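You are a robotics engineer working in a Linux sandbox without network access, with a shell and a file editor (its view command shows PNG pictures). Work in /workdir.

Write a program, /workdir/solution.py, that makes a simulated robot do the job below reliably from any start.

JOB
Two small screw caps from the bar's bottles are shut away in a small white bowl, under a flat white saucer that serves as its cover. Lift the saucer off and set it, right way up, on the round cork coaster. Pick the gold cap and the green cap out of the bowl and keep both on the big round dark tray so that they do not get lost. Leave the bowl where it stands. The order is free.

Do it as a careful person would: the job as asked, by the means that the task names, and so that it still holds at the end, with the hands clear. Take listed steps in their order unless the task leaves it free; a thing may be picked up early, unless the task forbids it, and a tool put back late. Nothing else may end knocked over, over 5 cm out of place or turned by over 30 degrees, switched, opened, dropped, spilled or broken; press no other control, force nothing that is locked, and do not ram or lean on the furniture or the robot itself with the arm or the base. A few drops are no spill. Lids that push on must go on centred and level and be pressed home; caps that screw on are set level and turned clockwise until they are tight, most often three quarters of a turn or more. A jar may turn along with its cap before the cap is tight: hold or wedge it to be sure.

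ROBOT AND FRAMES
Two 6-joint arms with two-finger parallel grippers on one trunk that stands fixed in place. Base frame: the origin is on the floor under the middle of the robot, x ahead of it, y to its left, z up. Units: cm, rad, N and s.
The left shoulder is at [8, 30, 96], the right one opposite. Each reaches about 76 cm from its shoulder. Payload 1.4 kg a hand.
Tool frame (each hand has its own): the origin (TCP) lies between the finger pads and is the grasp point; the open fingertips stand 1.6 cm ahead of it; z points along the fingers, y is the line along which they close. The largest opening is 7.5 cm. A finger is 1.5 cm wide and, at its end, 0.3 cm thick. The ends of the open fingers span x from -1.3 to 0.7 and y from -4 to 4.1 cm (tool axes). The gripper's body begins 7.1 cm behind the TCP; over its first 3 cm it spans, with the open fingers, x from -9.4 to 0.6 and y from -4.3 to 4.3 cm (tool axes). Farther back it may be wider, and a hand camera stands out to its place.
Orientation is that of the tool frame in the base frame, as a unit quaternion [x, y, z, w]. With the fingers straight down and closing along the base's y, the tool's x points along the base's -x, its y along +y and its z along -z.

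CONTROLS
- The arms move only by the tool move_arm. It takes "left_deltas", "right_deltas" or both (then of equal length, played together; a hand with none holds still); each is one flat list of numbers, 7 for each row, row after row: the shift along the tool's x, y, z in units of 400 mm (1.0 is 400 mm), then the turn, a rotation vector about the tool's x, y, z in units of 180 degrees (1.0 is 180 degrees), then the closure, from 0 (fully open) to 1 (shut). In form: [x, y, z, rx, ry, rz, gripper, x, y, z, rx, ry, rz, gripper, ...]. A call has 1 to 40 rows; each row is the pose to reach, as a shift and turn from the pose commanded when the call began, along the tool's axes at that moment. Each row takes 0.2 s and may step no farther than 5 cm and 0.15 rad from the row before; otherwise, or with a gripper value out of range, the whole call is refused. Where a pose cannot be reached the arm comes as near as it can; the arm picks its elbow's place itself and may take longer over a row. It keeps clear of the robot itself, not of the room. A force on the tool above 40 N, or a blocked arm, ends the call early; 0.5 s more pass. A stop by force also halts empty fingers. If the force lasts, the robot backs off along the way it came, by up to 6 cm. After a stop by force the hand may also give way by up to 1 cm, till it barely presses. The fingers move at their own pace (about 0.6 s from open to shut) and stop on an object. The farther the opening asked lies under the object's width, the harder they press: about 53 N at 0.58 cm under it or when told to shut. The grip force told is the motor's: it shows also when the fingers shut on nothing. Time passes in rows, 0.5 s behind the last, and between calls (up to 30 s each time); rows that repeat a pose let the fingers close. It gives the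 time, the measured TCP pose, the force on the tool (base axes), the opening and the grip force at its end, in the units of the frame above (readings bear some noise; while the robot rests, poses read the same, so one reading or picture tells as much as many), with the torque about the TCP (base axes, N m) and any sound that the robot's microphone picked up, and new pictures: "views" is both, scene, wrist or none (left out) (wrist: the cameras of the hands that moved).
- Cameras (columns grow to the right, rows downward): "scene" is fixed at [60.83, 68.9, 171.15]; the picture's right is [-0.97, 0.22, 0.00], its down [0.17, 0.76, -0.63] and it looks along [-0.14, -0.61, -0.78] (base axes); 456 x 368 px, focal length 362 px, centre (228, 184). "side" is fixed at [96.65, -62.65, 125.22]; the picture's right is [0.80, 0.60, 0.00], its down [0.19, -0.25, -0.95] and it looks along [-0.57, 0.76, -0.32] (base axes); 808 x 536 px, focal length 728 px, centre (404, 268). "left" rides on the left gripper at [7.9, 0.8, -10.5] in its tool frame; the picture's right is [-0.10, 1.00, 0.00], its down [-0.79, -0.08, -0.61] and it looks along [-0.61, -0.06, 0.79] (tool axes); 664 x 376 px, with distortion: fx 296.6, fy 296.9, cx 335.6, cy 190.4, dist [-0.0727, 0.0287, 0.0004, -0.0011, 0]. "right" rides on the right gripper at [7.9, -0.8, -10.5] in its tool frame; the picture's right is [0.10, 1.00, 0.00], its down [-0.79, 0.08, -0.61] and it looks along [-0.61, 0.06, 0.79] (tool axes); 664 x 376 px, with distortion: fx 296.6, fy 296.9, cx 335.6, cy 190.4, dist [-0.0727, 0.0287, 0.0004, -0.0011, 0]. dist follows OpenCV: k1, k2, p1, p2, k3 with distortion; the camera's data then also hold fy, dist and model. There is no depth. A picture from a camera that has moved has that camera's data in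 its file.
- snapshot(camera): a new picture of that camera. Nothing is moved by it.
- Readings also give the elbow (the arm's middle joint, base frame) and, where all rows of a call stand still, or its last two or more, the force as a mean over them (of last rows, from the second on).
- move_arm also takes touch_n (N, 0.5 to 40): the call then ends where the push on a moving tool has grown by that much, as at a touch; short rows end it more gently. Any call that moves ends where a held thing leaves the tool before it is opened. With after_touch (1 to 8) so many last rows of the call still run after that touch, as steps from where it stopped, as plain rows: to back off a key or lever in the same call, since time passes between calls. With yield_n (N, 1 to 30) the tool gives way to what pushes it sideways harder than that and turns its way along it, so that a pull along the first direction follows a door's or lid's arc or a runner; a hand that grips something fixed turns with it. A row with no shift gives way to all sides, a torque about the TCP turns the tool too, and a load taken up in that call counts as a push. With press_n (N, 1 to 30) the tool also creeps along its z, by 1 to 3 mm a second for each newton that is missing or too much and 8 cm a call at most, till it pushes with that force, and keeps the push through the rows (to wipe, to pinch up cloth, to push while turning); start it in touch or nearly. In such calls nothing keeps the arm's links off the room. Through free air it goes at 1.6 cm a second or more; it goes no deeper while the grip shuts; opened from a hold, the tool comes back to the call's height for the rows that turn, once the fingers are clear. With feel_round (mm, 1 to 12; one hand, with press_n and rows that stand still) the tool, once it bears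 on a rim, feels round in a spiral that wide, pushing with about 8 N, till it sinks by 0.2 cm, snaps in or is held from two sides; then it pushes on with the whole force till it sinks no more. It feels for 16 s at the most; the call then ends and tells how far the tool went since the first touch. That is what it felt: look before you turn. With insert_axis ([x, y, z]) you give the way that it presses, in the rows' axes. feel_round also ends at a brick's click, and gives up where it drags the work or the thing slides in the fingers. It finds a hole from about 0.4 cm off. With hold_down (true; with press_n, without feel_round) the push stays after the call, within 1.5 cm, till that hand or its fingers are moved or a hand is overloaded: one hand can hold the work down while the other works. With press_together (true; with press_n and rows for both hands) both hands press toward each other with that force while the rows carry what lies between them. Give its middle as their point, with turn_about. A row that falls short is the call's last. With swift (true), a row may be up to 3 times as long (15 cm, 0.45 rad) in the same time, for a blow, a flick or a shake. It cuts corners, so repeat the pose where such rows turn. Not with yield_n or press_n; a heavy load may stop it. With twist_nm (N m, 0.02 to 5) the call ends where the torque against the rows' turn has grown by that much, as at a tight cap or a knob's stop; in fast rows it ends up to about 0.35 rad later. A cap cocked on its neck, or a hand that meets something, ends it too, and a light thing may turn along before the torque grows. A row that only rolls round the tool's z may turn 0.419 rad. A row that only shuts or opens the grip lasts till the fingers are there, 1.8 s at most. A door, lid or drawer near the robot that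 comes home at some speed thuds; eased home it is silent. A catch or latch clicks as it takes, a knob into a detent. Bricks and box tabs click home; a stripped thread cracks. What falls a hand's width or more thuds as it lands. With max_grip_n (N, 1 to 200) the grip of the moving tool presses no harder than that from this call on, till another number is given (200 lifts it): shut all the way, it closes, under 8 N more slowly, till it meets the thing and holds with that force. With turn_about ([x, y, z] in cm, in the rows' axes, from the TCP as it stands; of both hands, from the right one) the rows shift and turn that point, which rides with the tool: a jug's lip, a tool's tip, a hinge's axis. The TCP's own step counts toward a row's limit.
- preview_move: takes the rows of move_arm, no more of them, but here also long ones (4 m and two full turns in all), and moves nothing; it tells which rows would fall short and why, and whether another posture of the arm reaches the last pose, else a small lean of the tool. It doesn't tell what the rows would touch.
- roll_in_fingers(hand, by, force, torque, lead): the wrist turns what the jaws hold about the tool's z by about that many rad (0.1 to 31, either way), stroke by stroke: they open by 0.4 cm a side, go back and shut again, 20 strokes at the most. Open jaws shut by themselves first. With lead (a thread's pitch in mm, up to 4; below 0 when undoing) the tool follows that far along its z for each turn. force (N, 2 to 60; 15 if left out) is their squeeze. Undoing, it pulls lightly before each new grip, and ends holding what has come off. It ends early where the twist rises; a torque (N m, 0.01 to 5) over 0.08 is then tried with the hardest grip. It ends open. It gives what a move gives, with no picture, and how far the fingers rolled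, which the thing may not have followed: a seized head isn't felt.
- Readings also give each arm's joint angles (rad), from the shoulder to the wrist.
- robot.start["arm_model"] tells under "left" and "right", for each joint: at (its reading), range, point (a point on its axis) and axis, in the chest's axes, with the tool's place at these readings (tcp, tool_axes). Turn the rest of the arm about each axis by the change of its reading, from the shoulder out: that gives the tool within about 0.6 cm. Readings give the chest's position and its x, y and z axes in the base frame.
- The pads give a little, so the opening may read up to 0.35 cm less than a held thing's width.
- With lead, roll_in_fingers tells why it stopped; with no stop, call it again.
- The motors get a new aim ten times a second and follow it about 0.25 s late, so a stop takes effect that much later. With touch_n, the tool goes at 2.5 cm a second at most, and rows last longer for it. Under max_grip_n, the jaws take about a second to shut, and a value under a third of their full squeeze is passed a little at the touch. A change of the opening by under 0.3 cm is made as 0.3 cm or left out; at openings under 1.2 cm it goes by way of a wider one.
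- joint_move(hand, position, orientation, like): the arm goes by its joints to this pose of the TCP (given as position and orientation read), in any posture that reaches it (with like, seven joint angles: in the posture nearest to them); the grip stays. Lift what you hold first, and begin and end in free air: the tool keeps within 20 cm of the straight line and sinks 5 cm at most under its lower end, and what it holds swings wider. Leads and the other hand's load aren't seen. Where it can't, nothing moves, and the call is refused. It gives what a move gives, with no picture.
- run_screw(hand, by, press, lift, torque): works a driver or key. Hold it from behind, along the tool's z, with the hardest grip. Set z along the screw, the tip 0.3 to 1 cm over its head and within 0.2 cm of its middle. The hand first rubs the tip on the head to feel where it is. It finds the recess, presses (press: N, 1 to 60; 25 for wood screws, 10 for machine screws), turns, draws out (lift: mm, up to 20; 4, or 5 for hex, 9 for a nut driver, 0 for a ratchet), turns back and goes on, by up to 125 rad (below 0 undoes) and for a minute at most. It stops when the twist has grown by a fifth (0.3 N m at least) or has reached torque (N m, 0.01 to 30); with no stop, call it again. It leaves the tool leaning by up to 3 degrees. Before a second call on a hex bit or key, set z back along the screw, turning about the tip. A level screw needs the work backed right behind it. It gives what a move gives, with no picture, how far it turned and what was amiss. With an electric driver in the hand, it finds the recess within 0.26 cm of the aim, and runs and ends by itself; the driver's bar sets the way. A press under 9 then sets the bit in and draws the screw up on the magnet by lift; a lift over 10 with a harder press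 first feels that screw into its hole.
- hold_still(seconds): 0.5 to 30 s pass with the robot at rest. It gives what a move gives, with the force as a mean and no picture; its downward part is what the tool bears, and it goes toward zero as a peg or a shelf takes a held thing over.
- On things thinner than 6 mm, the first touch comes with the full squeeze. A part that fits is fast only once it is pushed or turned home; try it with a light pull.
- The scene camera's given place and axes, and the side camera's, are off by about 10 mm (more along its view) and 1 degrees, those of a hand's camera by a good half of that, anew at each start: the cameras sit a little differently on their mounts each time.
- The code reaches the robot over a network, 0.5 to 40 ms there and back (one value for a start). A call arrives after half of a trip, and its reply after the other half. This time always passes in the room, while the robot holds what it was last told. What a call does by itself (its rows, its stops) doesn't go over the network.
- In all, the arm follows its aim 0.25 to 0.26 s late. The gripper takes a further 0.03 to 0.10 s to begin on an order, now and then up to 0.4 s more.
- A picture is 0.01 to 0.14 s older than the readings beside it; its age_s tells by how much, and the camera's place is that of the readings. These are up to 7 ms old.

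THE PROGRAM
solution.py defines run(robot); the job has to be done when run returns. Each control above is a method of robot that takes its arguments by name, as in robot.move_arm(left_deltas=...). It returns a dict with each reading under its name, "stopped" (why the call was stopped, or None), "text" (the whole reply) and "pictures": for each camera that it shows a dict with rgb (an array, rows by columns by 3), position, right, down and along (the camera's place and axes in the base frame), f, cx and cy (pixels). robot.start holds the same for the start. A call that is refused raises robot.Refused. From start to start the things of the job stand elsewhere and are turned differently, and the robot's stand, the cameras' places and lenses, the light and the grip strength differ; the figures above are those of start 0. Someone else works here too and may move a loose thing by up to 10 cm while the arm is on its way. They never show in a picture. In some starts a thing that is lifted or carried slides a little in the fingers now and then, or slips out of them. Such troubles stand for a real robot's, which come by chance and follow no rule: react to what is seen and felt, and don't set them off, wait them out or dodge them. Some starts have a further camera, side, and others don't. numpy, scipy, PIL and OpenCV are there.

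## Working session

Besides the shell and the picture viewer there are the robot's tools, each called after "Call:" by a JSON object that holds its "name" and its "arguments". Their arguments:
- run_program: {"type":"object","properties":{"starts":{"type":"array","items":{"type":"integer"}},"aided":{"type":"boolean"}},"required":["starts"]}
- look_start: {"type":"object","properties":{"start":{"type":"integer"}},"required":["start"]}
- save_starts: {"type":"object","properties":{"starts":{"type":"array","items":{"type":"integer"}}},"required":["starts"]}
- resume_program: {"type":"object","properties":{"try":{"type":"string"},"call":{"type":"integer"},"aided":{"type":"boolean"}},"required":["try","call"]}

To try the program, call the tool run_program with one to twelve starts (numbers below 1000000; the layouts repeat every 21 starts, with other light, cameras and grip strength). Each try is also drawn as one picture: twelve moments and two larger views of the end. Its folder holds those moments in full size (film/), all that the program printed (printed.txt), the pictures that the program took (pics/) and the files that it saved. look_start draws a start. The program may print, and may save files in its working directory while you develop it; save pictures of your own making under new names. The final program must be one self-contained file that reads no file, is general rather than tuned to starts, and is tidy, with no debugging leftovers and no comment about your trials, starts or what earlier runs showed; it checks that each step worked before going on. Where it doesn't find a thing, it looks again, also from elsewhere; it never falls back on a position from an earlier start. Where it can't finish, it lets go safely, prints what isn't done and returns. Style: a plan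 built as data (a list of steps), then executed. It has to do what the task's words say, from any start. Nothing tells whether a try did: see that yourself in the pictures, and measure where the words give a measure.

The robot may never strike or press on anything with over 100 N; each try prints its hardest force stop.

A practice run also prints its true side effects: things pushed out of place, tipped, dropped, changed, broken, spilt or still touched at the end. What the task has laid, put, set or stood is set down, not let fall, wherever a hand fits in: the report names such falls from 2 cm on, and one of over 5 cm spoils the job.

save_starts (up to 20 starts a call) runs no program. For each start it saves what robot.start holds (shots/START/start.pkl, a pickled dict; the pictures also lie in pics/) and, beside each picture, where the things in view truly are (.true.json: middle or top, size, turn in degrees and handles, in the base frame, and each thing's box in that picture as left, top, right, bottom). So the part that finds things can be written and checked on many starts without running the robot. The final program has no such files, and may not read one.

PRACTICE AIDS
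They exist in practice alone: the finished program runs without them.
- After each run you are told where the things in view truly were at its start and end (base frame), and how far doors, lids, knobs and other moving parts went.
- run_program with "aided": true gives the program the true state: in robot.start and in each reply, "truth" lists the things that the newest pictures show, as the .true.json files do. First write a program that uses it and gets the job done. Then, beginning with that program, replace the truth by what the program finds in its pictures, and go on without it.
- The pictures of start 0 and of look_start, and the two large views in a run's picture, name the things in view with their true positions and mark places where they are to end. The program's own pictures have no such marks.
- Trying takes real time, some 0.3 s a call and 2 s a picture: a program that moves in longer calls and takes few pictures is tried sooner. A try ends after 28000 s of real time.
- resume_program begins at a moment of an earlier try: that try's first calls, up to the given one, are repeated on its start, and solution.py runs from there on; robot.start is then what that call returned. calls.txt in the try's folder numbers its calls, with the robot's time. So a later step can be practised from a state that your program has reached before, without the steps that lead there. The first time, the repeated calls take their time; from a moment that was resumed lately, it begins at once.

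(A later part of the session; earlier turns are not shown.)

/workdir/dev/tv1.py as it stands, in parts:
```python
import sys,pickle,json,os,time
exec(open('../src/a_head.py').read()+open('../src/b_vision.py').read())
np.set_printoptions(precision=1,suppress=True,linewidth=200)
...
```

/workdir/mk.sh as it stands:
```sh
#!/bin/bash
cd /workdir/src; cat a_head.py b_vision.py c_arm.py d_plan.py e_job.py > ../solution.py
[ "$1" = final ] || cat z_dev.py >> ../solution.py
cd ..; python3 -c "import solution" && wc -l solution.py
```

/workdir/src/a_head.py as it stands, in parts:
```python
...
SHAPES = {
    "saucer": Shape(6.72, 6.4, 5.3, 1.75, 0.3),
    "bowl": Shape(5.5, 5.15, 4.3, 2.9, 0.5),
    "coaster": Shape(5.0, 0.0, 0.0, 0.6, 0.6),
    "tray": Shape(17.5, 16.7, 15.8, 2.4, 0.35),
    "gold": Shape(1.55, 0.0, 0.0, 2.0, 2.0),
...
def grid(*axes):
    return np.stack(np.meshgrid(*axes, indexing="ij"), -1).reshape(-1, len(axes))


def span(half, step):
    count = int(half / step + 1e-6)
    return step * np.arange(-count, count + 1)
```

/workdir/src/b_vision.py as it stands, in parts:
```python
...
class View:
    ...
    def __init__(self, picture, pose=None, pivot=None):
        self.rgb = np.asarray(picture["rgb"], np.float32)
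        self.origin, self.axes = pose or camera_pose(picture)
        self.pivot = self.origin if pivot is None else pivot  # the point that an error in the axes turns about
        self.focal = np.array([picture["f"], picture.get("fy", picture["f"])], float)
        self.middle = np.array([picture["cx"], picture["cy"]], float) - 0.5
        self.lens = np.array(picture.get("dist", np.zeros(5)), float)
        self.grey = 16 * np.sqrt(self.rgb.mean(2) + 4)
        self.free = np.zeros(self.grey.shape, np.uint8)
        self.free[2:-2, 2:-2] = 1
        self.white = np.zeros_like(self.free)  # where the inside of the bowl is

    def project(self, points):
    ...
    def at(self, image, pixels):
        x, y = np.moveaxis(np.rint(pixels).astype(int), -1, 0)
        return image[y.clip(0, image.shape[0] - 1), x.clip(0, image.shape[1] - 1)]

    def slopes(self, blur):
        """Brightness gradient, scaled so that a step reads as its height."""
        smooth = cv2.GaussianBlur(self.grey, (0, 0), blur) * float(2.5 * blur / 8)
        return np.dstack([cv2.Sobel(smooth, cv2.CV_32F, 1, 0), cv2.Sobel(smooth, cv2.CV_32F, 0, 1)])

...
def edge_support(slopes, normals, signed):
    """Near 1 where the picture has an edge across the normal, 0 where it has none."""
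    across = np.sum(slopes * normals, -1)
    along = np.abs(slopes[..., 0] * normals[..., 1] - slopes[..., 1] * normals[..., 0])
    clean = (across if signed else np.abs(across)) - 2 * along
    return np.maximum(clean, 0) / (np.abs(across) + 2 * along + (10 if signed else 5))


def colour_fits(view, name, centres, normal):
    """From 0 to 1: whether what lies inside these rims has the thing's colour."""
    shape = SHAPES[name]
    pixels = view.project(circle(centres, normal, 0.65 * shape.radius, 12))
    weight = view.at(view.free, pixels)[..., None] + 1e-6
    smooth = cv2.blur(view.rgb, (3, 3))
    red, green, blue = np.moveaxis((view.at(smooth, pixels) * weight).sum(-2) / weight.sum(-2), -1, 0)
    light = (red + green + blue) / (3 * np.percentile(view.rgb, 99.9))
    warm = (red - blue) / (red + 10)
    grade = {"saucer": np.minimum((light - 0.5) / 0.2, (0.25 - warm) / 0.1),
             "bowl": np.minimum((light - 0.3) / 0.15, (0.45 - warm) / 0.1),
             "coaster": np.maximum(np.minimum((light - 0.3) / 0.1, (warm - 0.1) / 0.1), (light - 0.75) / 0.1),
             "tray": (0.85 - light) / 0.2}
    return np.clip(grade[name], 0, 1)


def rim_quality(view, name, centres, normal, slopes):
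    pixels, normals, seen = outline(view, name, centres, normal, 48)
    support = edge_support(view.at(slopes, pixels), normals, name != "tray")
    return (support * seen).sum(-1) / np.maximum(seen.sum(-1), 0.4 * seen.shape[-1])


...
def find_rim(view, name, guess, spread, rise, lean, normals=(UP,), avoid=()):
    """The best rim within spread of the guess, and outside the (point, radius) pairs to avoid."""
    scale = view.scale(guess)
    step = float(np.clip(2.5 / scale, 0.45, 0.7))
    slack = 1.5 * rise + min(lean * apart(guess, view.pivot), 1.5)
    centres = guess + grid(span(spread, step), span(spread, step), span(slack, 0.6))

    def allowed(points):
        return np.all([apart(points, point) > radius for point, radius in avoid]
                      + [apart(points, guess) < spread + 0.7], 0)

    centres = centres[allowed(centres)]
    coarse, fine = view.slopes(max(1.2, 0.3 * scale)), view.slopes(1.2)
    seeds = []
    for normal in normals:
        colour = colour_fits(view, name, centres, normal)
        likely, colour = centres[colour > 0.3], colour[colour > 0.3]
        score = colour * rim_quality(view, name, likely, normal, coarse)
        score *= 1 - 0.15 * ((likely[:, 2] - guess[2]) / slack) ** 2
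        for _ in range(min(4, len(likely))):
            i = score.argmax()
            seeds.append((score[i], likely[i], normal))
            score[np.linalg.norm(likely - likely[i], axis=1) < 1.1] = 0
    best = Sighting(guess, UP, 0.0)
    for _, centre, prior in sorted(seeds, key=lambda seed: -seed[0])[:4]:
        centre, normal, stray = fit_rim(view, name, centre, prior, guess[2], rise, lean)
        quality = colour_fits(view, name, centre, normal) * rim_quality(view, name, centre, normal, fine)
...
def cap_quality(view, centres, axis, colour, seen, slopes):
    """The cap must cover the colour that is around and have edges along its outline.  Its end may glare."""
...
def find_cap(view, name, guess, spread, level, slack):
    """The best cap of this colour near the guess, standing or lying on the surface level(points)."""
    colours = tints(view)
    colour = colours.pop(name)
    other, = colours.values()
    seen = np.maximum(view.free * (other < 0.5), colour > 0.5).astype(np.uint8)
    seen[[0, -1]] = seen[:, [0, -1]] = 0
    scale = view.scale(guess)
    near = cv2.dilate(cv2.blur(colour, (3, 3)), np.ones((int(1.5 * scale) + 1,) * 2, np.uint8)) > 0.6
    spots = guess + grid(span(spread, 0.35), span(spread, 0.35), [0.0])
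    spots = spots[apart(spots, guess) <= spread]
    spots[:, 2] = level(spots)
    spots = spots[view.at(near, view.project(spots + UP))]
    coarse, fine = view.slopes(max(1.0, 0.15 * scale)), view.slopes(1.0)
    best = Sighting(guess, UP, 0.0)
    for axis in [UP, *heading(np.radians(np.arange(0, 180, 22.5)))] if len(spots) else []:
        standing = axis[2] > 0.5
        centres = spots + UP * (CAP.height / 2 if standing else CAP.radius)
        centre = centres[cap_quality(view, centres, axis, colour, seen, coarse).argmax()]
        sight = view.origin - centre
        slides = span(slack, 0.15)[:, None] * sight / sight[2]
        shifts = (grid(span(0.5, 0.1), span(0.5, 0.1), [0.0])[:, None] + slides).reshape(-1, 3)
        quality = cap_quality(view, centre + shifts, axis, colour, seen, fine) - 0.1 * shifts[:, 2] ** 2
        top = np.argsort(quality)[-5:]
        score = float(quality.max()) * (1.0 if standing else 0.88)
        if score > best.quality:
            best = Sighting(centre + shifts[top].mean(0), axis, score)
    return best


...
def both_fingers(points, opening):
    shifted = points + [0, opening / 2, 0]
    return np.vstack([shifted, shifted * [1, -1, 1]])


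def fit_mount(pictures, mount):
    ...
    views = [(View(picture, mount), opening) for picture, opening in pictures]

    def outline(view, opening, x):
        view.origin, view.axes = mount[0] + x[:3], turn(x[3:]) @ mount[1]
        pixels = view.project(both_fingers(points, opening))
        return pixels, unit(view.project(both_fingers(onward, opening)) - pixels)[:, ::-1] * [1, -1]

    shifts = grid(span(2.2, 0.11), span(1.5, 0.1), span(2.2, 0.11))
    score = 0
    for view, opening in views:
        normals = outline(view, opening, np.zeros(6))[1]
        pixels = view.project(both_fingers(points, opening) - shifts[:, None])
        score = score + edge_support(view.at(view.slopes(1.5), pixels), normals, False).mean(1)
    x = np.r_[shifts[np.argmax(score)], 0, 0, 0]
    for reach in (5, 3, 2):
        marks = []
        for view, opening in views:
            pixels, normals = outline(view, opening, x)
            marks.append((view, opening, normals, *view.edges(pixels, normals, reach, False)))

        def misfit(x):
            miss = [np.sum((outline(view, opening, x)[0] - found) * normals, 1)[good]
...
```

```bash
cd /workdir && cat src/e_job.py src/z_dev.py
```

```text
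# ---------------------------------------------------------------- the job

GOOD = 0.33  # the least quality of a sighting that is believed
WORK_AREA = np.array([55.0, 0.0, COUNTER])


class Job:
    """What is known of the things, and the means to find and move them."""

    def __init__(self, robot):
        self.robot = robot
        self.hands = [Hand(robot, name) for name in ("right", "left")]
        self.cameras = [name for name in ("scene", "side") if name in robot.start["pictures"]]
        self.things = {}
        self.covered = True  # the saucer has not been touched yet
        self.setbacks = 0

    # ---- what is where

    def height(self, name):
        """Height of a thing's rim if that is sure, else None."""
        if name == "saucer":
            return COUNTER + SHAPES["bowl"].height + SHAPES["saucer"].height if self.covered else None
        return COUNTER + SHAPES[name].height

    def level(self, points):
        """Height of the surface that a cap would lie on at these points."""
        level = np.full(np.shape(points)[:-1], COUNTER)
        for name in ("coaster", "tray", "bowl", "saucer"):
            if name in self.things:
                shape, centre = SHAPES[name], self.things[name].centre
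                level = np.where(apart(points, centre) < shape.radius, centre[2] - shape.height + shape.floor, level)
        return level

    def others(self, *names):
        return {name: thing for name, thing in self.things.items() if name not in names}

    def inside(self, name, vessel):
        return (name in self.things and vessel in self.things
                and apart(self.things[name].centre, self.things[vessel].centre) < SHAPES[vessel].mouth)

    def note(self, name, sighting):
        """Keep a sighting.  What lies in or on the thing is taken to have moved with it."""
        if name in ("bowl", "tray"):
            for cap in CAPS:
                if self.inside(cap, name):
                    shift = sighting.centre - self.things[name].centre
                    self.things[cap] = self.things[cap]._replace(centre=self.things[cap].centre + shift)
        if name == "saucer" and self.covered:
            self.things["bowl"] = sighting._replace(centre=np.r_[sighting.centre[:2], self.height("bowl")])
        self.things[name] = sighting

    def lookalikes(self, name):
        """Places where another bright round thing could be taken for this one."""
        others = {"coaster": {"bowl": 7.0, "saucer": 2.2}, "bowl": {"saucer": 6.0, "coaster": 6.0}}.get(name, {})
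        return [(self.things[other].centre, radius) for other, radius in others.items() if other in self.things]

    # ---- looking

    def fixed_views(self):
        return [View(self.robot.snapshot(camera=name)["pictures"][name]) for name in self.cameras]

    def glance(self, views, name, guess, spread):
        """Where each fixed camera sees a thing, or None."""
        height = self.height(name) or guess[2]
        sightings = []
        for view in views:
            rim = find_rim(view, name, np.r_[guess[:2], height], spread, 1.6, 0.02, avoid=self.lookalikes(name))
            sight = rim.centre - view.origin
            rim = rim._replace(centre=rim.centre + sight * (height - rim.centre[2]) / sight[2], axis=UP)
            sightings.append(rim if rim.quality > GOOD else None)
        return sightings

    def sight(self, hand, name, spread, guess=None, view=None):
        """Find a thing with the hand's camera; a thing that stands level also corrects the hand."""
        view = view or hand.look()
        guess = self.things[name].centre if guess is None else guess
        height = self.height(name)
        if height is None:
            rim = find_rim(view, name, guess, spread, 1.2, 0.1, [self.things[name].axis if name in self.things else UP])
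            if rim.quality < 0.55:
                rim = max(rim, find_rim(view, name, guess, min(spread, 8), 1.2, 0.15, LEANS), key=lambda r: r.quality)
        else:
            if name == "coaster" and "saucer" in self.things:
                saucer = self.things["saucer"]
                view.block(circle(saucer.centre, saucer.axis, SHAPES["saucer"].radius + 0.2))
            rim = find_rim(view, name, np.r_[guess[:2], height], spread, *hand.doubt, avoid=self.lookalikes(name))
        if rim.quality < GOOD:
            return False
        if height is not None:
            centre = np.r_[rim.centre[:2], height] if name == "tray" else hand.calibrate(rim, height, view)
            rim = rim._replace(centre=centre, axis=UP)
        self.note(name, rim)
        return True

    def locate(self, name, views=None):
        """Find a thing anywhere: with the fixed cameras, else by looking round with the hands."""
        guess = WORK_AREA + 2.5 * UP
        sightings = [rim for rim in self.glance(views or self.fixed_views(), name, guess, 50) if rim]
        if sightings:
            return self.note(name, max(sightings, key=lambda rim: rim.quality))
        for hand in self.hands[::-1] if name == "tray" else self.hands:
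            inward = -np.sign(hand.arm.base[1])
            for yaw, tilt, out in ((0.3, 0.4, 34), (-0.05, 0.3, 28), (0.65, 0.5, 36)):
                way = heading(inward * yaw)
                self.travel(hand, hand.arm.base + out * way + (COUNTER + 20) * UP, frame(inward * yaw, tilt), FULL_OPENING)
                if self.sight(hand, name, 26, hand.arm.base + (out + 16) * way + guess[2] * UP):
                    return None
        raise Setback(f"the {name} cannot be found")

    def inspect(self, hand, name, tilt, roll, distance):
        """Look closely at a thing, from a second side if need be, and follow it if it has been moved."""
        for lost in (False, True):
            if lost or name not in self.things:
                self.things.pop(name, None)
                self.locate(name)
            for turned, further in ((0.0, 0), (0.0, 0), (0.45, 6), (-0.45, 6)):
                expected = self.things[name].centre
                self.travel(hand, *viewpoint(hand, expected, tilt, roll, distance + further, turned), FULL_OPENING)
                view = hand.look()
                if self.sight(hand, name, 4, view=view) or self.sight(hand, name, 14, view=view):
                    if apart(self.things[name].centre, expected) < 4:
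                        return view
        raise Setback(f"the {name} is not seen from close by")

    # ---- moving about

    def travel(self, hand, position, axes, opening=None):
        """Go to a pose, passing above everything on the counter, with the other hand out of the way."""
        for other in self.hands:
            if other is not hand and not other.parked and not other.holds:
                self.park(other)
        self.cross(hand, position, axes, opening)

    def cross(self, hand, position, axes, opening=None):
        safe = 5.5 + max([thing.centre[2] for thing in self.things.values()], default=COUNTER + 5)
        start, start_axes = hand.pose()
        if apart(start, position) > 8:
            if start[2] < safe - 1:
                hand.move(withdrawn(start, start_axes, safe - start[2]), start_axes)
            if position[2] < safe - 1:
                hand.move(withdrawn(position, axes, safe - position[2]), axes, opening=opening)
        hand.move(position, axes, opening=opening)

    def park(self, hand):
        yaw = 0.6 * np.sign(hand.arm.base[1])
        self.cross(hand, hand.arm.base + 30 * heading(yaw) + (COUNTER + 16) * UP, frame(yaw, 0.35), FULL_OPENING)
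        hand.parked = True

    def raise_hands(self):
        for hand in self.hands:
            position, axes = hand.pose()
            if position[2] < COUNTER + 10:
                hand.move(np.r_[position[:2], COUNTER + 11], axes)
            self.park(hand)

    def find_things(self):
        views = self.fixed_views()
        for name in ("saucer", "coaster", "tray"):
            if name not in self.things:
                self.locate(name, views)

    # ---- the saucer

    def move_saucer(self):
        hand, roll = self.choose_saucer_hand()
        self.inspect(hand, "coaster", PINCH_TILT, roll, 24)
        correction = hand.lean, hand.rise
        self.inspect(hand, "saucer", PINCH_TILT, roll, 25)
        yaw = self.pinch_saucer(hand, roll)
        unloaded = hand.sag
        self.lift_saucer(hand, yaw, roll)
        self.carry_saucer(hand, yaw, roll, correction, unloaded)
        self.check_saucer(hand, roll)

    def choose_saucer_hand(self):
        saucer, coaster = self.things["saucer"], self.things["coaster"]
        others, options = self.others("saucer", "coaster"), []
        for hand in self.hands:
            roll = np.sign(hand.arm.base[1]) * np.pi / 2 * (-1) ** (self.setbacks // 2)
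            ends = ((saucer.centre, saucer.axis), (coaster.centre + SHAPES["saucer"].height * UP, UP))
            score = sum(choose_pinch(hand, *end, roll, usual_pinch(roll), others).score for end in ends)
            options.append((score, hand, roll))
        return max(options, key=lambda option: option[0])[1:]

    def pinch_saucer(self, hand, roll):
        """Close in on the saucer's near wall, looking at each stage, and take it between the pads."""
        hold, saucer = usual_pinch(roll), self.things["saucer"]
        choice = choose_pinch(hand, saucer.centre, saucer.axis, roll, hold, self.others("saucer"))
        if choice.score < -50:
            raise Setback("the saucer is out of reach")

        def goal(back):
            saucer = self.things["saucer"]
            position, axes = pinch_pose(saucer.centre, saucer.axis, choice.yaw, roll, hold)
            return position - back * axes[:, 2], axes

        def look_again(within):
            expected = self.things["saucer"].centre
            if not self.sight(hand, "saucer", 2.5) or apart(self.things["saucer"].centre, expected) > within:
                raise Setback("the saucer is not where it was")

        low = lowest(*goal(0), hand_points(hand, PINCH_OPENING)[0]) < COUNTER + 0.3
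        self.travel(hand, *goal(6), 1.7 if low else PINCH_OPENING)
        look_again(3.0)
        hand.settle(*goal(2.3), within=0.35, pace=1.2)
        look_again(1.2)
        for _ in range(4):
            hand.move(*goal(0), pace=0.7, learn=0.0)
            look_again(1.2)
            position, axes = hand.pose()
            if np.all(np.abs(axes.T @ (goal(0)[0] - position)) < [0.7, 0.45, 0.24]):
                break
        self.covered = False
        hand.holds = hold
        hand.grip(0.0, 200)
        if not 0.1 < hand.opening < 0.9:
            raise Setback("the fingers did not get the saucer's wall")
        return choice.yaw

    def watch_saucer(self, hand):
        """See how the saucer sits in the fingers now."""
        position, axes = hand.pose()
        view, hold = hand.look(), hand.holds
        centre, normal = position + axes @ hold.centre, axes @ hold.axis
        rim = find_rim(view, "saucer", centre, 1.5, 0.8, 0.12, [normal])
        if rim.quality < 0.5:
            rim = max(rim, find_rim(view, "saucer", centre, 4, 1.2, 0.15, LEANS), key=lambda r: r.quality)
        if hand.opening < 0.1:
            raise Setback("the saucer has slipped from the fingers")
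        if rim.quality > GOOD:
            centre, normal = rim.centre, rim.axis
            hand.holds = Hold("saucer", axes.T @ (centre - position), axes.T @ normal)
        self.things["saucer"] = Sighting(centre, normal, rim.quality)

    def hover_saucer(self, hand, centre, yaw, roll, within, learn=0.5):
        """Hold the saucer level with its rim at this centre."""
        for _ in range(4):
            hand.move(*pinch_pose(centre, UP, yaw, roll, hand.holds), pace=1.2, learn=learn)
            self.watch_saucer(hand)
            saucer = self.things["saucer"]
            if np.all(np.abs(saucer.centre - centre) < within) and saucer.axis[2] > np.cos(0.05):
                return

    def lift_saucer(self, hand, yaw, roll):
        centre = self.things["saucer"].centre
        position, axes = hand.pose()
        hand.move(position + 2.4 * UP, axes, pace=0.8, learn=0.8)
        self.watch_saucer(hand)
        self.hover_saucer(hand, np.r_[centre[:2], self.carry_height(centre, centre)], yaw, roll, [1.5, 1.5, 0.45])

    def carry_height(self, start, end):
        """Height of the saucer's rim at which it passes just over what stands between these points."""
        way = np.linspace(start, end, 20)
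        tops = [thing.centre[2] + (name in CAPS) for name, thing in self.others("saucer").items()
                if apart(way, thing.centre).min() < SHAPES[name].radius + SHAPES["saucer"].radius - 0.5]
        return max(tops + [self.height("coaster")]) + SHAPES["saucer"].height + 1.2

    def carry_saucer(self, hand, yaw, roll, correction, unloaded):
        """Carry the saucer low over the counter, and set it on the coaster."""
        start, coaster = self.things["saucer"].centre, self.things["coaster"].centre
        rest = coaster + SHAPES["saucer"].height * UP
        choice = choose_pinch(hand, rest, UP, roll, hand.holds, self.others("saucer", "coaster"))
        if choice.score < -50:
            raise Setback("the coaster is out of reach")
        height = self.carry_height(start, rest)
        share = min(1.0, 13.0 / max(apart(start, rest), 1.0))
        if share < 0.85:
            clear = np.r_[(start + share * (rest - start))[:2], height]
            hand.move(*pinch_pose(clear, UP, yaw + share * (choice.yaw - yaw), roll, hand.holds), pace=1.8, learn=0.5)
            self.watch_saucer(hand)
            height = self.carry_height(clear, rest)
        hand.lean, hand.rise = correction
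        self.hover_saucer(hand, np.r_[rest[:2], height], choice.yaw, roll, [0.35, 0.35, 0.7])
        self.things["saucer"] = Sighting(rest, UP, 0.0)
        hand.move(*pinch_pose(rest - 0.2 * UP, UP, choice.yaw, roll, hand.holds), pace=0.35, learn=0.0, final_sag=unloaded)
        self.release(hand)

    def check_saucer(self, hand, roll):
        """See where the saucer stands.  A coaster that shows anywhere is not under it."""
        view = self.inspect(hand, "saucer", PINCH_TILT, roll, 27)
        self.sight(hand, "coaster", 13, view=view)

    def saucer_is_placed(self):
        saucer, coaster = self.things.get("saucer"), self.things.get("coaster")
        return bool(saucer and coaster and not self.covered and saucer.quality > GOOD
                    and apart(saucer.centre, coaster.centre) < 2.0 and saucer.axis[2] > np.cos(0.1))

    # ---- the caps

    def caps_on_tray(self):
        return [name for name in CAPS if self.inside(name, "tray") and self.things[name].quality > GOOD]

    def spot_cap(self, view, name, guess, spread, slack):
        """Find a cap in a picture; tells whether it was there."""
        for vessel in ("bowl", "tray"):
            view.block_wall(vessel, self.things[vessel].centre)
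        cap = find_cap(view, name, np.r_[guess[:2], self.level(guess)], spread, self.level, slack)
        if cap.quality > GOOD:
            self.things[name] = cap
        return cap.quality > GOOD

    def nearest_hand(self, point):
        return min(self.hands, key=lambda hand: apart(point, hand.arm.base))

    def seek_caps(self, names):
        """Look for these caps where they were last, then in the bowl, around it and on the tray."""
        bowl, tray = self.things["bowl"].centre, self.things["tray"].centre
        places = [self.things.pop(name).centre for name in names if name in self.things]
        across = unit((tray - bowl) * [1, 1, 0])
        for place in places + [bowl, bowl + 10 * across, tray, bowl - 10 * across, bowl - [9, 0, 0]]:
            hand = self.nearest_hand(place)
            if apart(place, self.things["bowl"].centre) < SHAPES["bowl"].radius:
                view = self.inspect(hand, "bowl", 0.3, 0.0, 21)
                place, spread, slack = self.things["bowl"].centre, SHAPES["bowl"].bed - 1.0, 0.0
            else:
                self.travel(hand, *viewpoint(hand, place, 0.3, 0.0, 27), FULL_OPENING)
                view, spread, slack = hand.look(), 16, 0.6
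                self.sight(hand, "bowl", 3, view=view)
            names = [name for name in names if not self.spot_cap(view, name, place, spread, slack)]
            if not names or len(names) < len(CAPS) - len(self.caps_on_tray()):
                return
        raise Setback(f"the {' and the '.join(names)} cap cannot be found")

    def tray_drop(self, hand, name, tilt):
        tray = self.things["tray"].centre
        offsets = grid(span(12, 1.5), span(12, 1.5), [0.0])
        spots = tray + offsets[apart(offsets, 0) <= 12]
        spots[:, 2] = self.level(tray)
        return choose_drop(hand, spots, -0.015 * apart(spots, tray) ** 2, tilt, self.others(name))

    def choose_cap(self, names):
        """The cap, and the hand for it, that make the easiest way to the tray."""
        options = []
        for name in names:
            for hand in self.hands:
                pick = choose_pick(hand, self.things[name], self.others(name))
                if pick.score > -50:
                    drop = self.tray_drop(hand, name, pick.tilt)[1]
                    nearness = -0.05 * apart(self.things[name].centre, 0)
                    options.append((pick.score + max(drop.score, -20) + nearness + 0.3 * (not hand.parked), name, hand, pick))
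        if not options:
            raise Setback("no cap is within reach")
        return max(options, key=lambda option: option[0])[1:]

    def move_cap(self):
        if self.inside("bowl", "saucer"):
            raise Setback("the bowl is still covered")
        self.seek_caps([name for name in CAPS if name not in self.caps_on_tray()])
        name, hand, choice = self.choose_cap([name for name in CAPS if name in self.things and name not in self.caps_on_tray()])
        tilt = self.pick_cap(hand, name, choice)
        self.carry_cap(hand, name, tilt)
        self.check_caps(hand, self.things[name].centre)

    def follow_cap(self, hand, name, within):
        """Look again at the cap that the hand is nearing."""
        view, before = hand.look(), self.things[name]
        in_bowl = self.inside(name, "bowl")
        steady = self.sight(hand, "bowl", min(within, 3), view=view)
        carried = self.things[name]
        found = self.spot_cap(view, name, carried.centre, within, 0.0 if steady and in_bowl else 0.6)
        if in_bowl and steady and self.things[name].quality < 0.5:
            self.things[name] = carried
        if not found and not (in_bowl and steady) or apart(self.things[name].centre, before.centre) > within:
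            raise Setback(f"the {name} cap is not where it was")

    def pick_cap(self, hand, name, choice):
        def goal(above):
            position, axes = cap_pose(cap_foot(self.things[name]), choice.yaw, choice.tilt)
            return withdrawn(position, axes, above), axes

        position, axes = goal(7.5)
        self.travel(hand, position - 2 * heading(choice.yaw), axes, FULL_OPENING)
        self.follow_cap(hand, name, 4.0)
        choice = choose_pick(hand, self.things[name], self.others(name))
        if choice.score < -50:
            raise Setback(f"the {name} cap is out of the {hand.name} hand's reach")
        hand.settle(*goal(3.3), within=0.4, pace=1.5, opening=CAP_OPENING)
        self.follow_cap(hand, name, 1.5)
        hand.move(*goal(1.6), pace=0.7)
        for _ in range(3):
            hand.move(*goal(0), pace=0.5, learn=0.0)
            if np.all(np.abs(hand.pose()[0] - goal(0)[0]) < 0.35):
                break
        position, axes = hand.pose()
        hand.holds = Hold(name, axes.T @ (cap_foot(self.things[name]) - position) * [1, 0, 1], axes[2])
        hand.grip(0.0, 15)
        if not 1.5 < hand.opening < 3.7:
            raise Setback(f"the fingers did not get the {name} cap")
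        return choice.tilt

    def carry_cap(self, hand, name, tilt):
        """Lift the cap just over the rims, and stand it on the tray."""
        height = self.height("bowl") + 1.1
        position, axes = hand.pose()
        hand.move(withdrawn(position, axes, height - cap_foot(self.things[name])[2]), axes, pace=1.0)
        for attempt in range(3):
            spot, choice = self.tray_drop(hand, name, tilt)
            if choice.score < -50:
                raise Setback(f"the tray is out of the {hand.name} hand's reach")
            axes = frame(choice.yaw, choice.tilt)
            position = spot - axes @ hand.holds.centre
            hand.move(withdrawn(position, axes, height - spot[2]), axes, pace=2.0)
            expected = self.things["tray"].centre
            view = hand.look()
            self.sight(hand, "tray", 12, view=view)
            if apart(self.things["tray"].centre, expected) < 2.5:
                break
        if hand.opening < 1.2:
            raise Setback(f"the {name} cap has slipped from the fingers")
        self.things[name] = Sighting(spot + UP, UP, 0.0)
        hand.move(position + 0.8 * UP, axes, pace=1.0)
        hand.move(position - 0.2 * UP, axes, pace=0.4, learn=0.0)
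        self.release(hand)

    def check_caps(self, hand, place):
        """See which caps lie on the tray."""
        self.travel(hand, *viewpoint(hand, place, 0.35, 0.0, 27), FULL_OPENING)
        view = hand.look()
        self.sight(hand, "tray", 12, view=view)
        for name in CAPS:
            if self.inside(name, "tray") and not self.spot_cap(view, name, self.things["tray"].centre, 15, 0.6):
                self.things[name] = self.things[name]._replace(quality=0.0)

    # ---- letting go

    def release(self, hand):
        """Open the fingers round a thing that stands, and draw them away."""
        saucer = hand.holds.name == "saucer"
        hand.holds = None
        hand.grip(PINCH_OPENING if saucer else CAP_OPENING, 200)
        position, axes = hand.pose()
        hand.move(position - 4 * axes[:, 2] if saucer else withdrawn(position, axes, 4), axes, pace=0.8, learn=0.0)

    def recover(self):
        """After a setback: set down what is held, and get the hands clear."""
        self.setbacks += 1
        for hand in self.hands:
            hold, (position, axes) = hand.holds, hand.pose()
            if hold:
                saucer = hold.name == "saucer"
                place = position + axes @ hold.centre
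                self.things.pop(hold.name, None)
                rest = np.r_[place[:2], self.level(place) + (SHAPES["saucer"].height if saucer else 0)]
                self.things[hold.name] = Sighting(rest + UP, UP, 0.0)
                hand.sag = np.zeros(6)
                if hand.opening > (0.1 if saucer else 1.2):
                    hand.move(position + rest - place, axes, pace=0.5, learn=0.0)
                    self.release(hand)
                    continue
                hand.holds = None
            if position[2] < COUNTER + 9:
                hand.move(position - 5 * axes[:, 2] + UP, axes, pace=1.0, learn=0.0)

    def park_hands(self):
        for hand in self.hands:
            if not hand.parked:
                self.park(hand)


# ---------------------------------------------------------------- the plan

Step = namedtuple("Step", "aim act done")
ATTEMPTS = 5

PLAN = [
    Step("raise the hands", Job.raise_hands,
         lambda job: all(hand.pose()[0][2] > COUNTER + 14 for hand in job.hands)),
    Step("find the saucer, the coaster and the tray", Job.find_things,
         lambda job: {"saucer", "coaster", "tray"} <= set(job.things)),
    Step("set the saucer on the coaster", Job.move_saucer, Job.saucer_is_placed),
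    Step("put one cap on the tray", Job.move_cap, lambda job: len(job.caps_on_tray()) >= 1),
    Step("put the other cap on the tray", Job.move_cap, lambda job: len(job.caps_on_tray()) == 2),
    Step("take the hands clear", Job.park_hands, lambda job: all(hand.parked for hand in job.hands)),
]


def carry_out(job, step):
    for _ in range(ATTEMPTS):
        if step.done(job):
            break
        try:
            step.act(job)
        except (Setback, job.robot.Refused) as setback:
            print(f"While trying to {step.aim}: {setback}")
            job.recover()
    return step.done(job)


def run(robot):
    job = Job(robot)
    for step in PLAN:
        if not carry_out(job, step):
            print(f"Not done: {step.aim}")


# ======== development logging (not part of the final program)
import pickle, sys, time, traceback
np.set_printoptions(precision=2, suppress=True, linewidth=220)
_run = run
_LOG, _TXT, _T = [], [], {}
_NAMES = {'saucer': 'lemon slice dish', 'coaster': 'spare coaster', 'tray': 'round tray', 'bowl': 'berry bowl'}
def _say(*a): _TXT.append(' '.join(str(x) for x in a))
def _where():
    f = sys._getframe(2); n = []
    while f:
        if isinstance(f.f_locals.get('self'), Job): n.append(f.f_code.co_name)
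        f = f.f_back
    return '/'.join(n[::-1][1:] or n)
class _Robot:
    def __init__(s, r):
        s.r = r; s.start = r.start; s.Refused = r.Refused; s.n = 0; s.t = 0; s.keep('start', {}, r.start)
    def keep(s, what, kw, r):
        _LOG.append((what, _where(), kw, r)); s.t = r.get('time_s', s.t)
        caps = [t for t in r.get('truth') or [] if t['name'] == 'lid']
        if caps: _T['caps'] = caps
        for t in r.get('truth') or []:
            n = t['name']
            if n in _NAMES.values():
                if n in _T and 'dish' not in n and np.linalg.norm(np.subtract(t['centre'], _T[n]['centre'])) > .35: _say('  !!MOVED', n, _T[n]['centre'], t['centre'], 't', s.t)
                _T[n] = t
        for l in r.get('text', '').split('\n'):
            if 'heard' in l or 'reach' in l: _say('  !!TEXT', l)
        return r
    def move_arm(s, **kw): s.n += 1; return s.keep('move', kw, s.r.move_arm(**kw))
    def snapshot(s, **kw): s.n += 1; return s.keep('snap', kw, s.r.snapshot(**kw))
_play, _move, _find_rim, _find_cap, _cal = Hand.play, Hand.move, find_rim, find_cap, Hand.calibrate
def _m(h, p, R, *a, **k):
    w = _where()
    try: _move(h, p, R, *a, **k)
    finally:
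        q, Q = h.pose()
        _say(f'#{h.robot.n} t{h.robot.t:.0f} {w} {h.name[0]} to {p.round(1)} tilt {np.degrees(np.arccos(-R[2,2])):.0f} m {h.margin(p,R):.1f} err {q-p} {np.degrees(np.linalg.norm(turn_vector(Q@R.T))):.1f} sag {(h.sag*1000).round()[1:4]} open {h.opening} F {np.linalg.norm(h.reading[h.name+"_force"]):.0f}')
def _r(view, name, guess, spread, *a, **k):
    r = _find_rim(view, name, guess, spread, *a, **k); t = _T.get(_NAMES[name])
    tr = '' if not t else f'true-err {r.centre - t["centre"] - (SHAPES[name].height - t["size"][2] / 2) * UP} tilt {t["tilt"]}'
    _say(f'     {_where().split("/")[-1]} {name} ±{spread} q {r.quality:.2f} d {r.centre-guess} lean {np.degrees(r.axis[:2]).round(1)} {tr}'); return r
def _c(view, name, guess, spread, *a):
    r = _find_cap(view, name, guess, spread, *a)
    tr = min([r.centre - t['centre'] for t in _T.get('caps', [])], key=np.linalg.norm, default='')
    _say(f'     {name} ±{spread} q {r.quality:.2f} at {r.centre} axis {r.axis.round(1)} true-err {tr}'); return r
def _k(h, *a):
    c = _cal(h, *a); _say(f'       cal {c[:2]} rise {h.rise:.2f} lean {np.degrees(turn_vector(h.lean)).round(1)}'); return c
Hand.move, find_rim, find_cap, Hand.calibrate = _m, _r, _c, _k
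_print = print
def print(*a): _say('!!', *a); _print(*a)
def run(robot):
    r = _Robot(robot)
    try: _run(r)
    except Exception: print(traceback.format_exc())
    finally:
        _print('t', r.t, 'calls', r.n, [l.strip() for l in _TXT if '  !!' in l][:6])
        open('trace.txt', 'w').write('\n'.join(_TXT) + '\n'); pickle.dump(_LOG, open('log.pkl', 'wb'))
```

```bash
cd /workdir && python3 - <<'EOF'
import re
p='src/b_vision.py'; s=open(p).read()
s=s.replace("""        self.grey = 16 * np.sqrt(self.rgb.mean(2) + 4)
""","""        self.grey = 16 * np.sqrt(self.rgb.mean(2) + 4)
        self.smooth = cv2.blur(self.rgb, (3, 3))
        self.brightest = np.percentile(self.rgb, 99.9)
""")
s=s.replace("""    smooth = cv2.blur(view.rgb, (3, 3))
    red, green, blue = np.moveaxis((view.at(smooth, pixels) * weight).sum(-2) / weight.sum(-2), -1, 0)
    light = (red + green + blue) / (3 * np.percentile(view.rgb, 99.9))
""","""    red, green, blue = np.moveaxis((view.at(view.smooth, pixels) * weight).sum(-2) / weight.sum(-2), -1, 0)
    light = (red + green + blue) / (3 * view.brightest)
""")
s=s.replace("""    centres = guess + grid(span(spread, step), span(spread, step), span(slack, 0.6))
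""","""    layer = max(0.6, 1.2 * view.focal[0] / (scale ** 2 * SHAPES[name].radius))
    centres = guess + grid(span(spread, step), span(spread, step), span(slack, layer))
""")
s=s.replace("""        colour = colour_fits(view, name, centres, normal)
        likely, colour = centres[colour > 0.3], colour[colour > 0.3]
        score = colour * rim_quality(view, name, likely, normal, coarse)
""","""        colour = in_batches(lambda part: colour_fits(view, name, part, normal), centres)
        likely, colour = centres[colour > 0.3], colour[colour > 0.3]
        score = colour * in_batches(lambda part: rim_quality(view, name, part, normal, coarse), likely)
""")
s=s.replace("""        centre = centres[cap_quality(view, centres, axis, colour, seen, coarse).argmax()]
""","""        centre = centres[cap_quality(view, centres, axis, colour, seen, coarse).argmax()]
""")
s=s.replace("""        pixels = view.project(both_fingers(points, opening) - shifts[:, None])
        score = score + edge_support(view.at(view.slopes(1.5), pixels), normals, False).mean(1)
""","""        slopes, fingers = view.slopes(1.5), both_fingers(points, opening)
        score += in_batches(lambda part: edge_support(
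            view.at(slopes, view.project(fingers - part[:, None])), normals, False).mean(1), shifts)
""")
s=s.replace("    score = 0\n    for view, opening in views:","    score = np.zeros(len(shifts))\n    for view, opening in views:")
open(p,'w').write(s)
p='src/a_head.py'; s=open(p).read()
s=s.replace("""    return step * np.arange(-count, count + 1)
""","""    return step * np.arange(-count, count + 1)


def in_batches(score, candidates):
    \"\"\"Score many candidates with little memory.\"\"\"
    return np.concatenate([score(part) for part in np.array_split(candidates, len(candidates) // 1000 + 1)])
""")
open(p,'w').write(s)
EOF
./mk.sh; cat dev/tv1.py; /usr/bin/time -v python3 dev/tv1.py 2>&1 | grep -v '^\s' | tail -50
```

```text
1276 solution.py
import sys,pickle,json,os,time
exec(open('../src/a_head.py').read()+open('../src/b_vision.py').read())
np.set_printoptions(precision=1,suppress=True,linewidth=200)
N={'saucer':('lemon slice dish',94.65),'coaster':('spare coaster',90.6),'tray':('round tray',92.4)}
for s in sorted(map(int,os.listdir('../shots'))):
    d=pickle.load(open(f'../shots/{s}/start.pkl','rb')); T={}
    for c in d['pictures']:
        for t in json.load(open(f'../shots/{s}/pics/000_{c}.true.json'))['things']: T[t['name']]=t
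    for c in('scene','side'):
        if c not in d['pictures']: continue
        v=View(d['pictures'][c]); out=f'{s:2d} {c:5s}'; t0=time.time()
        for n,(tn,z) in N.items():
            r=find_rim(v,n,np.array([55,0,z]),50,1.3,.02); e=r.centre-np.r_[T[tn]['centre'][:2],z]
            out+=f' | {n[:2]} {r.quality:.2f} {e} {"BAD" if np.linalg.norm(e)>4.5 else ""}'
        print(out,'%.1f'%(time.time()-t0),flush=True)
bash: line 102: /usr/bin/time: No such file or directory
```

```bash
cd /workdir/dev && echo "import resource; print('maxrss MB', resource.getrusage(resource.RUSAGE_SELF).ru_maxrss/1024)" >> tv1.py && sed -i 's/50,1.3,.02/50,1.6,.02/' tv1.py && python3 tv1.py 2>&1 | tail -75
```

```text
 0 scene | sa 0.67 [-0.6  1.1  1.5]  | co 0.65 [-0.6 -0.2  0.5]  | tr 0.49 [-0.8 -0.7 -1.7]  2.0
 0 side  | sa 0.55 [ 0.4 -1.2  0.7]  | co 0.62 [-0.9  0.8 -0. ]  | tr 0.38 [-1.1  1.7 -0.5]  9.3
 1 scene | sa 0.76 [3.2 1.3 1.2]  | co 0.68 [2.3 1.5 0.6]  | tr 0.48 [ 2.2  1.3 -0. ]  4.8
 1 side  | sa 0.76 [1.  2.  0.9]  | co 0.67 [0.2 0.9 0.1]  | tr 0.57 [0.1 1.  0.4]  6.5
 2 scene | sa 0.75 [1.  1.  0.4]  | co 0.69 [ 0.1  0.3 -0.8]  | tr 0.49 [ 0.1  0.5 -1.6]  2.8
 2 side  | sa 0.75 [ 0.6 -1.8  0.6]  | co 0.62 [ 0.4 -0.8  0.2]  | tr 0.53 [ 0.9 -1.6  0.7]  9.3
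 4 scene | sa 0.68 [-0.5 -0.9  2.9]  | co 0.68 [ 0.1 -0.3  1.9]  | tr 0.41 [-0.2  0.4  1.1]  3.8
 4 side  | sa 0.76 [1.8 0.2 1.4]  | co 0.30 [0.6 0.6 1. ]  | tr 0.51 [0.6 0.8 0.7]  9.4
 6 scene | sa 0.23 [-1.9  1.6 -1.2]  | co 0.21 [-34.7  54.8   2.5] BAD | tr 0.48 [-1.1  0.2 -1.9]  1.9
 6 side  | sa 0.59 [1.8 0.9 1.6]  | co 0.65 [-0.1 -1.1  1. ]  | tr 0.56 [-1.1 -0.9  0.3]  6.4
 7 scene | sa 0.71 [ 2.6 -1.7  3.4] BAD | co 0.57 [ 2.1 -1.9  2.1]  | tr 0.41 [ 1.5 -1.3  2.3]  3.8
 7 side  | sa 0.70 [1.3 0.6 0.4]  | co 0.64 [ 0.6 -0.3 -0.2]  | tr 0.50 [ 0.1 -0.2 -0.4]  7.9
 8 scene | sa 0.69 [1.4 0.2 2. ]  | co 0.70 [ 1.3 -1.1  1. ]  | tr 0.54 [ 0.9 -1.6 -0. ]  4.9
 8 side  | sa 0.71 [ 0.2 -0.  -0.2]  | co 0.61 [-0.7 -0.1 -0.7]  | tr 0.55 [-1.   0.1 -0.7]  8.2
 9 scene | sa 0.75 [1.4 0.3 2.1]  | co 0.74 [0.8 0.7 0.9]  | tr 0.44 [ 0.6  2.  -0.5]  3.0
 9 side  | sa 0.62 [0.2 1.4 0.9]  | co 0.44 [47.2 27.5 -1.5] BAD | tr 0.41 [-0.2 -0.1  0.2]  8.6
10 scene | sa 0.69 [0.3 0.9 0.3]  | co 0.65 [ 0.1 -0.1 -0.6]  | tr 0.52 [-0.5 -1.1 -1.7]  3.6
10 side  | sa 0.68 [ 1.2  0.8 -0.1]  | co 0.50 [-0.2 -0.2 -1.1]  | tr 0.56 [ 0.1  0.3 -0.7]  8.2
11 scene | sa 0.68 [-0.4  0.6 -0.6]  | co 0.66 [-0.4 -0.1 -1.4]  | tr 0.53 [-1.8 -0.8 -1.8]  3.5
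11 side  | sa 0.62 [0.6 0.  1.1]  | co 0.55 [-0.2  0.2  0.6]  | tr 0.52 [-2.4  0.1  0.3]  4.1
12 scene | sa 0.68 [0.1 0.5 0.2]  | co 0.67 [-0.5 -0.3 -1. ]  | tr 0.44 [-1.4 -0.6 -1.8]  3.5
12 side  | sa 0.71 [2.  2.4 1.9]  | co 0.59 [-0.5 -0.3  0.5]  | tr 0.56 [-0.3  0.6  0.7]  4.3
13 scene | sa 0.67 [-2.5  0.7  0.4]  | co 0.70 [-2.8  1.5 -0.4]  | tr 0.41 [-2.8  1.7 -0.3]  3.0
13 side  | sa 0.54 [0.3 0.9 0.3]  | co 0.37 [-0.2 -2.2 -0.9]  | tr 0.54 [-0.4 -0.8 -0.6]  7.2
14 scene | sa 0.71 [-0.5  2.4 -1.2]  | co 0.62 [-1.1  1.7 -2.7]  | tr 0.45 [-0.7  2.2 -1.3]  3.4
14 side  | sa 0.67 [ 0.2 -0.5  0.6]  | co 0.64 [-0.5 -0.8  0. ]  | tr 0.55 [-1.1 -0.6  0.5]  7.8
15 scene | sa 0.69 [-0.7  1.6  0.2]  | co 0.66 [-0.5  0.6 -1.1]  | tr 0.50 [-1.   2.4  0.7]  3.9
15 side  | sa 0.69 [-0.4 -2.3  0.1]  | co 0.64 [ 0.1 -1.  -0.4]  | tr 0.37 [-0.3 -0.6 -0.8]  4.3
16 scene | sa 0.74 [-0.5 -0.8  2. ]  | co 0.74 [-0.8 -0.   0.9]  | tr 0.41 [-0.7  0.1  0.7]  1.8
16 side  | sa 0.74 [ 1.6 -0.2  0.9]  | co 0.47 [ 0.4 -0.2  0.1]  | tr 0.49 [ 0.1 -0.1  0.2]  8.5
17 scene | sa 0.65 [-0.4  1.   2.8]  | co 0.66 [-0.2 -0.8  1.3]  | tr 0.47 [-0.7 -0.5  0.4]  2.5
17 side  | sa 0.68 [1.2 1.2 1. ]  | co 0.63 [0.3 0.4 0.7]  | tr 0.53 [0.4 0.5 0.3]  8.2
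18 scene | sa 0.72 [1.4 1.2 0.6]  | co 0.70 [ 0.8  0.2 -0.7]  | tr 0.50 [ 0.4  0.1 -0.5]  5.1
18 side  | sa 0.77 [2.2 0.2 1.4]  | co 0.33 [0.7 1.3 0.4]  | tr 0.40 [0.4 2.1 0.3]  5.7
19 scene | sa 0.57 [-0.7 -0.7  3.6]  | co 0.70 [0.3 0.1 2.6]  | tr 0.46 [0.5 1.  1.1]  2.7
19 side  | sa 0.45 [ 0.2 -0.   0.1]  | co 0.63 [ 0.3 -0.6  0.5]  | tr 0.41 [-0.3  0.2 -0.2]  8.2
20 scene | sa 0.73 [-0.3 -0.1  0.9]  | co 0.72 [ 0.1  0.7 -0.4]  | tr 0.40 [ 0.2  1.4 -1.2]  2.5
20 side  | sa 0.72 [0.9 0.7 1.4]  | co 0.66 [-0.6  0.5  0.6]  | tr 0.54 [-0.2  0.7  1. ]  9.5
21 scene | sa 0.28 [0.4 1.5 1.6]  | co 0.41 [ 1.7 -0.6 -0.3]  | tr 0.41 [ 1.3  0.3 -0.7]  1.7
21 side  | sa 0.76 [ 0.7  0.6 -0.5]  | co 0.68 [ 0.1 -0.4 -1.3]  | tr 0.47 [-0.3 -0.3 -0.8]  6.3
22 scene | sa 0.73 [0.6 1.  0.3]  | co 0.67 [-0.   0.9 -0.5]  | tr 0.44 [-0.9  0.9 -0.3]  4.5
22 side  | sa 0.65 [-0.5 -0.2 -0.5]  | co 0.51 [-1.2 -1.8 -1.2]  | tr 0.57 [-1.5 -1.7 -0.9]  6.7
23 scene | sa 0.76 [0.9 0.1 0.7]  | co 0.68 [ 0.3 -0.5 -0.4]  | tr 0.49 [-0.6 -0.7 -0.9]  2.7
23 side  | sa 0.76 [-0.1 -1.4 -0.3]  | co 0.66 [-0.2 -0.8 -0.6]  | tr 0.49 [-1.6  0.6 -2. ]  7.9
25 scene | sa 0.72 [-0.5 -1.3  1.5]  | co 0.73 [ 0.  -0.6  0.3]  | tr 0.39 [ 0.4  0.4 -1.2]  1.9
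25 side  | sa 0.69 [ 0.9 -0.7  0.8]  | co 0.61 [0.8 0.3 0.2]  | tr 0.48 [ 1.4 -0.1  1. ]  8.1
27 scene | sa 0.69 [0.2 0.3 1.6]  | co 0.58 [-0.4 -0.3  1. ]  | tr 0.44 [-1.9 -0.9 -0.5]  2.7
27 side  | sa 0.76 [ 1.7 -1.3 -0.1]  | co 0.66 [ 1.1 -0.3 -0.6]  | tr 0.43 [ 0.3  1.1 -1.6]  5.5
28 scene | sa 0.73 [-0.5  0.6  0.5]  | co 0.61 [-1.6 -0.1 -0.4]  | tr 0.48 [-1.2  0.1 -0.8]  3.2
28 side  | sa 0.64 [ 0.8 -0.6 -1.2]  | co 0.59 [ 1.3 -0.4 -1.1]  | tr 0.45 [-0.8 -0.6 -1.8]  4.0
29 scene | sa 0.22 [-0.4  0.2  2.2]  | co 0.21 [ 0.8 -2.2  0.5]  | tr 0.46 [ 0.2 -1.3  0.3]  1.7
29 side  | sa 0.63 [2.8 0.9 1.6]  | co 0.52 [-0.7  1.1  0.3]  | tr 0.52 [-0.3  1.3  0.5]  8.8
30 scene | sa 0.71 [1.8 1.  2.3]  | co 0.69 [1.6 1.9 1.5]  | tr 0.39 [2.1 2.1 2.2]  2.7
30 side  | sa 0.65 [1.7 0.1 1.3]  | co 0.63 [ 0.4 -1.   0.9]  | tr 0.58 [ 0.1 -1.1  0.4]  7.9
31 scene | sa 0.63 [-0.3  0.1  1.3]  | co 0.62 [-1.2 -0.5  0.6]  | tr 0.50 [-1.6 -0.7 -0.4]  1.6
31 side  | sa 0.72 [ 0.  -0.6  0.8]  | co 0.63 [-0.1  0.1  0.3]  | tr 0.44 [-0.2  0.7  0.3]  6.7
32 scene | sa 0.76 [0.9 1.3 0.1]  | co 0.71 [ 0.2  1.6 -0.3]  | tr 0.40 [-0.4  1.  -1.4]  3.0
32 side  | sa 0.79 [ 1.7 -0.9  0.6]  | co 0.52 [ 0.7 -0.2 -0.4]  | tr 0.47 [ 0.6  0.3 -0.3]  7.8
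33 scene | sa 0.70 [-0.7  0.6  0.3]  | co 0.64 [-0.5 -0.4 -1.1]  | tr 0.52 [-1.6  1.1  0.4]  3.6
33 side  | sa 0.76 [1.  0.5 0. ]  | co 0.57 [-0.2  0.7 -0.5]  | tr 0.54 [-0.2  0.8 -0.8]  7.6
34 scene | sa 0.69 [-0.4  0.2  1.7]  | co 0.73 [0.4 0.7 0.6]  | tr 0.46 [-0.1  1.2 -0.1]  2.8
34 side  | sa 0.77 [-0.1 -0.7 -0.3]  | co 0.61 [-0.3 -0.3 -0.6]  | tr 0.48 [-0.9  1.1 -1.4]  6.6
35 scene | sa 0.71 [ 0.5 -0.8  0.8]  | co 0.70 [-0.1 -1.1  0.2]  | tr 0.48 [-1.8 -1.1 -0.1]  3.0
35 side  | sa 0.73 [0.1 1.6 0. ]  | co 0.67 [-0.4  0.6 -0.6]  | tr 0.53 [-0.4  0.3 -1.1]  6.4
36 scene | sa 0.70 [-0.4  1.3  0.7]  | co 0.69 [-1.   2.1 -0.2]  | tr 0.35 [-1.5  2.8 -0.6]  4.1
36 side  | sa 0.74 [ 0.4 -0.8  0. ]  | co 0.69 [ 0.1 -1.6 -0.4]  | tr 0.54 [-0.4 -2.  -0.8]  7.5
37 scene | sa 0.71 [1.5 0.2 0.8]  | co 0.63 [ 1.1 -0.8 -0.5]  | tr 0.51 [ 0.9 -0.9 -1.3]  3.4
37 side  | sa 0.71 [ 1.9 -0.1  0.7]  | co 0.43 [0.9 0.  0.1]  | tr 0.50 [0.5 0.  0. ]  8.0
38 scene | sa 0.73 [-1.2  0.4  1.8]  | co 0.75 [-1.1  1.1  0.9]  | tr 0.44 [-1.5  1.5  0.1]  1.7
38 side  | sa 0.73 [0.3 0.8 0.4]  | co 0.67 [-0.3 -0.6 -0.2]  | tr 0.51 [-0.5 -0.6 -0.7]  7.7
39 scene | sa 0.71 [-0.3  0.8 -0.1]  | co 0.72 [-1.   0.9 -0.6]  | tr 0.48 [-1.5  0.9 -1.4]  5.0
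39 side  | sa 0.62 [0.3 1.9 0.7]  | co 0.48 [ 0.2  0.1 -0.1]  | tr 0.60 [-0.4 -0.3 -0.4]  6.5
maxrss MB 191.65625
```

Call:
{"name": "run_program", "arguments": {"starts": [2], "aided": true}}

```text
start 2: the program ran to its end; ended at 146 s after 67 calls; force stops 0; side effects: none; picture: runs/007_start2/film.png
truly, at the start (base frame, cm): lemon slice dish middle [53.0, 4.0, 93.8], turned 90.0 degrees; spare coaster middle [53.1, -18.3, 90.3], turned -143.0 degrees; round tray middle [45.5, 36.4, 91.2], turned 95.0 degrees; bar spoon middle [66.6, -29.5, 91.4], turned 91.0 degrees; berry bowl middle [53.0, 4.0, 91.4], turned 90.0 degrees; top bar drawer unit drawer middle [59.5, -49.5, 77.7], slid to 0.0 (shut 0.0, open 47.5); spirit measure middle [69.5, -12.5, 95.4], turned 90.0 degrees
truly, at the end (base frame, cm): lemon slice dish middle [53.3, -18.1, 91.5], turned 75.0 degrees; spare coaster middle [53.5, -18.3, 90.3], turned -143.0 degrees; lid middle [45.4, 36.9, 91.4], turned 105.0 degrees; round tray middle [45.5, 36.4, 91.2], turned 95.0 degrees; lid middle [49.7, 38.4, 91.4], turned 103.0 degrees; lemon half middle [49.0, -61.5, 94.0], turned -170.0 degrees; lemon half middle [43.0, -70.0, 94.0], turned 140.0 degrees; wooden board middle [46.5, -70.0, 91.1], turned 93.0 degrees; shot glass middle [65.5, -56.5, 93.0], turned 90.0 degrees; top bar drawer unit drawer middle [59.5, -49.5, 77.7], slid to 0.0 (shut 0.0, open 47.5); juice beaker middle [64.0, -66.0, 94.3], turned 90.0 degrees; bar spoon middle [66.6, -29.5, 91.4], turned 91.0 degrees
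truly, parts that move: top bar drawer unit drawer slides from 0 (shut) to 475 (open) mm: 0 at the start, 0 to 0 on the way, 0 at the end; second bar drawer unit drawer slides from 0 (shut) to 475 (open) mm: 0 at the start, 0 to 0 on the way, 0 at the end
t 146.4 calls 67 ['!!MOVED spare coaster [53.1, -18.3, 90.3] [53.5, -18.3, 90.3] t 53.3']
```

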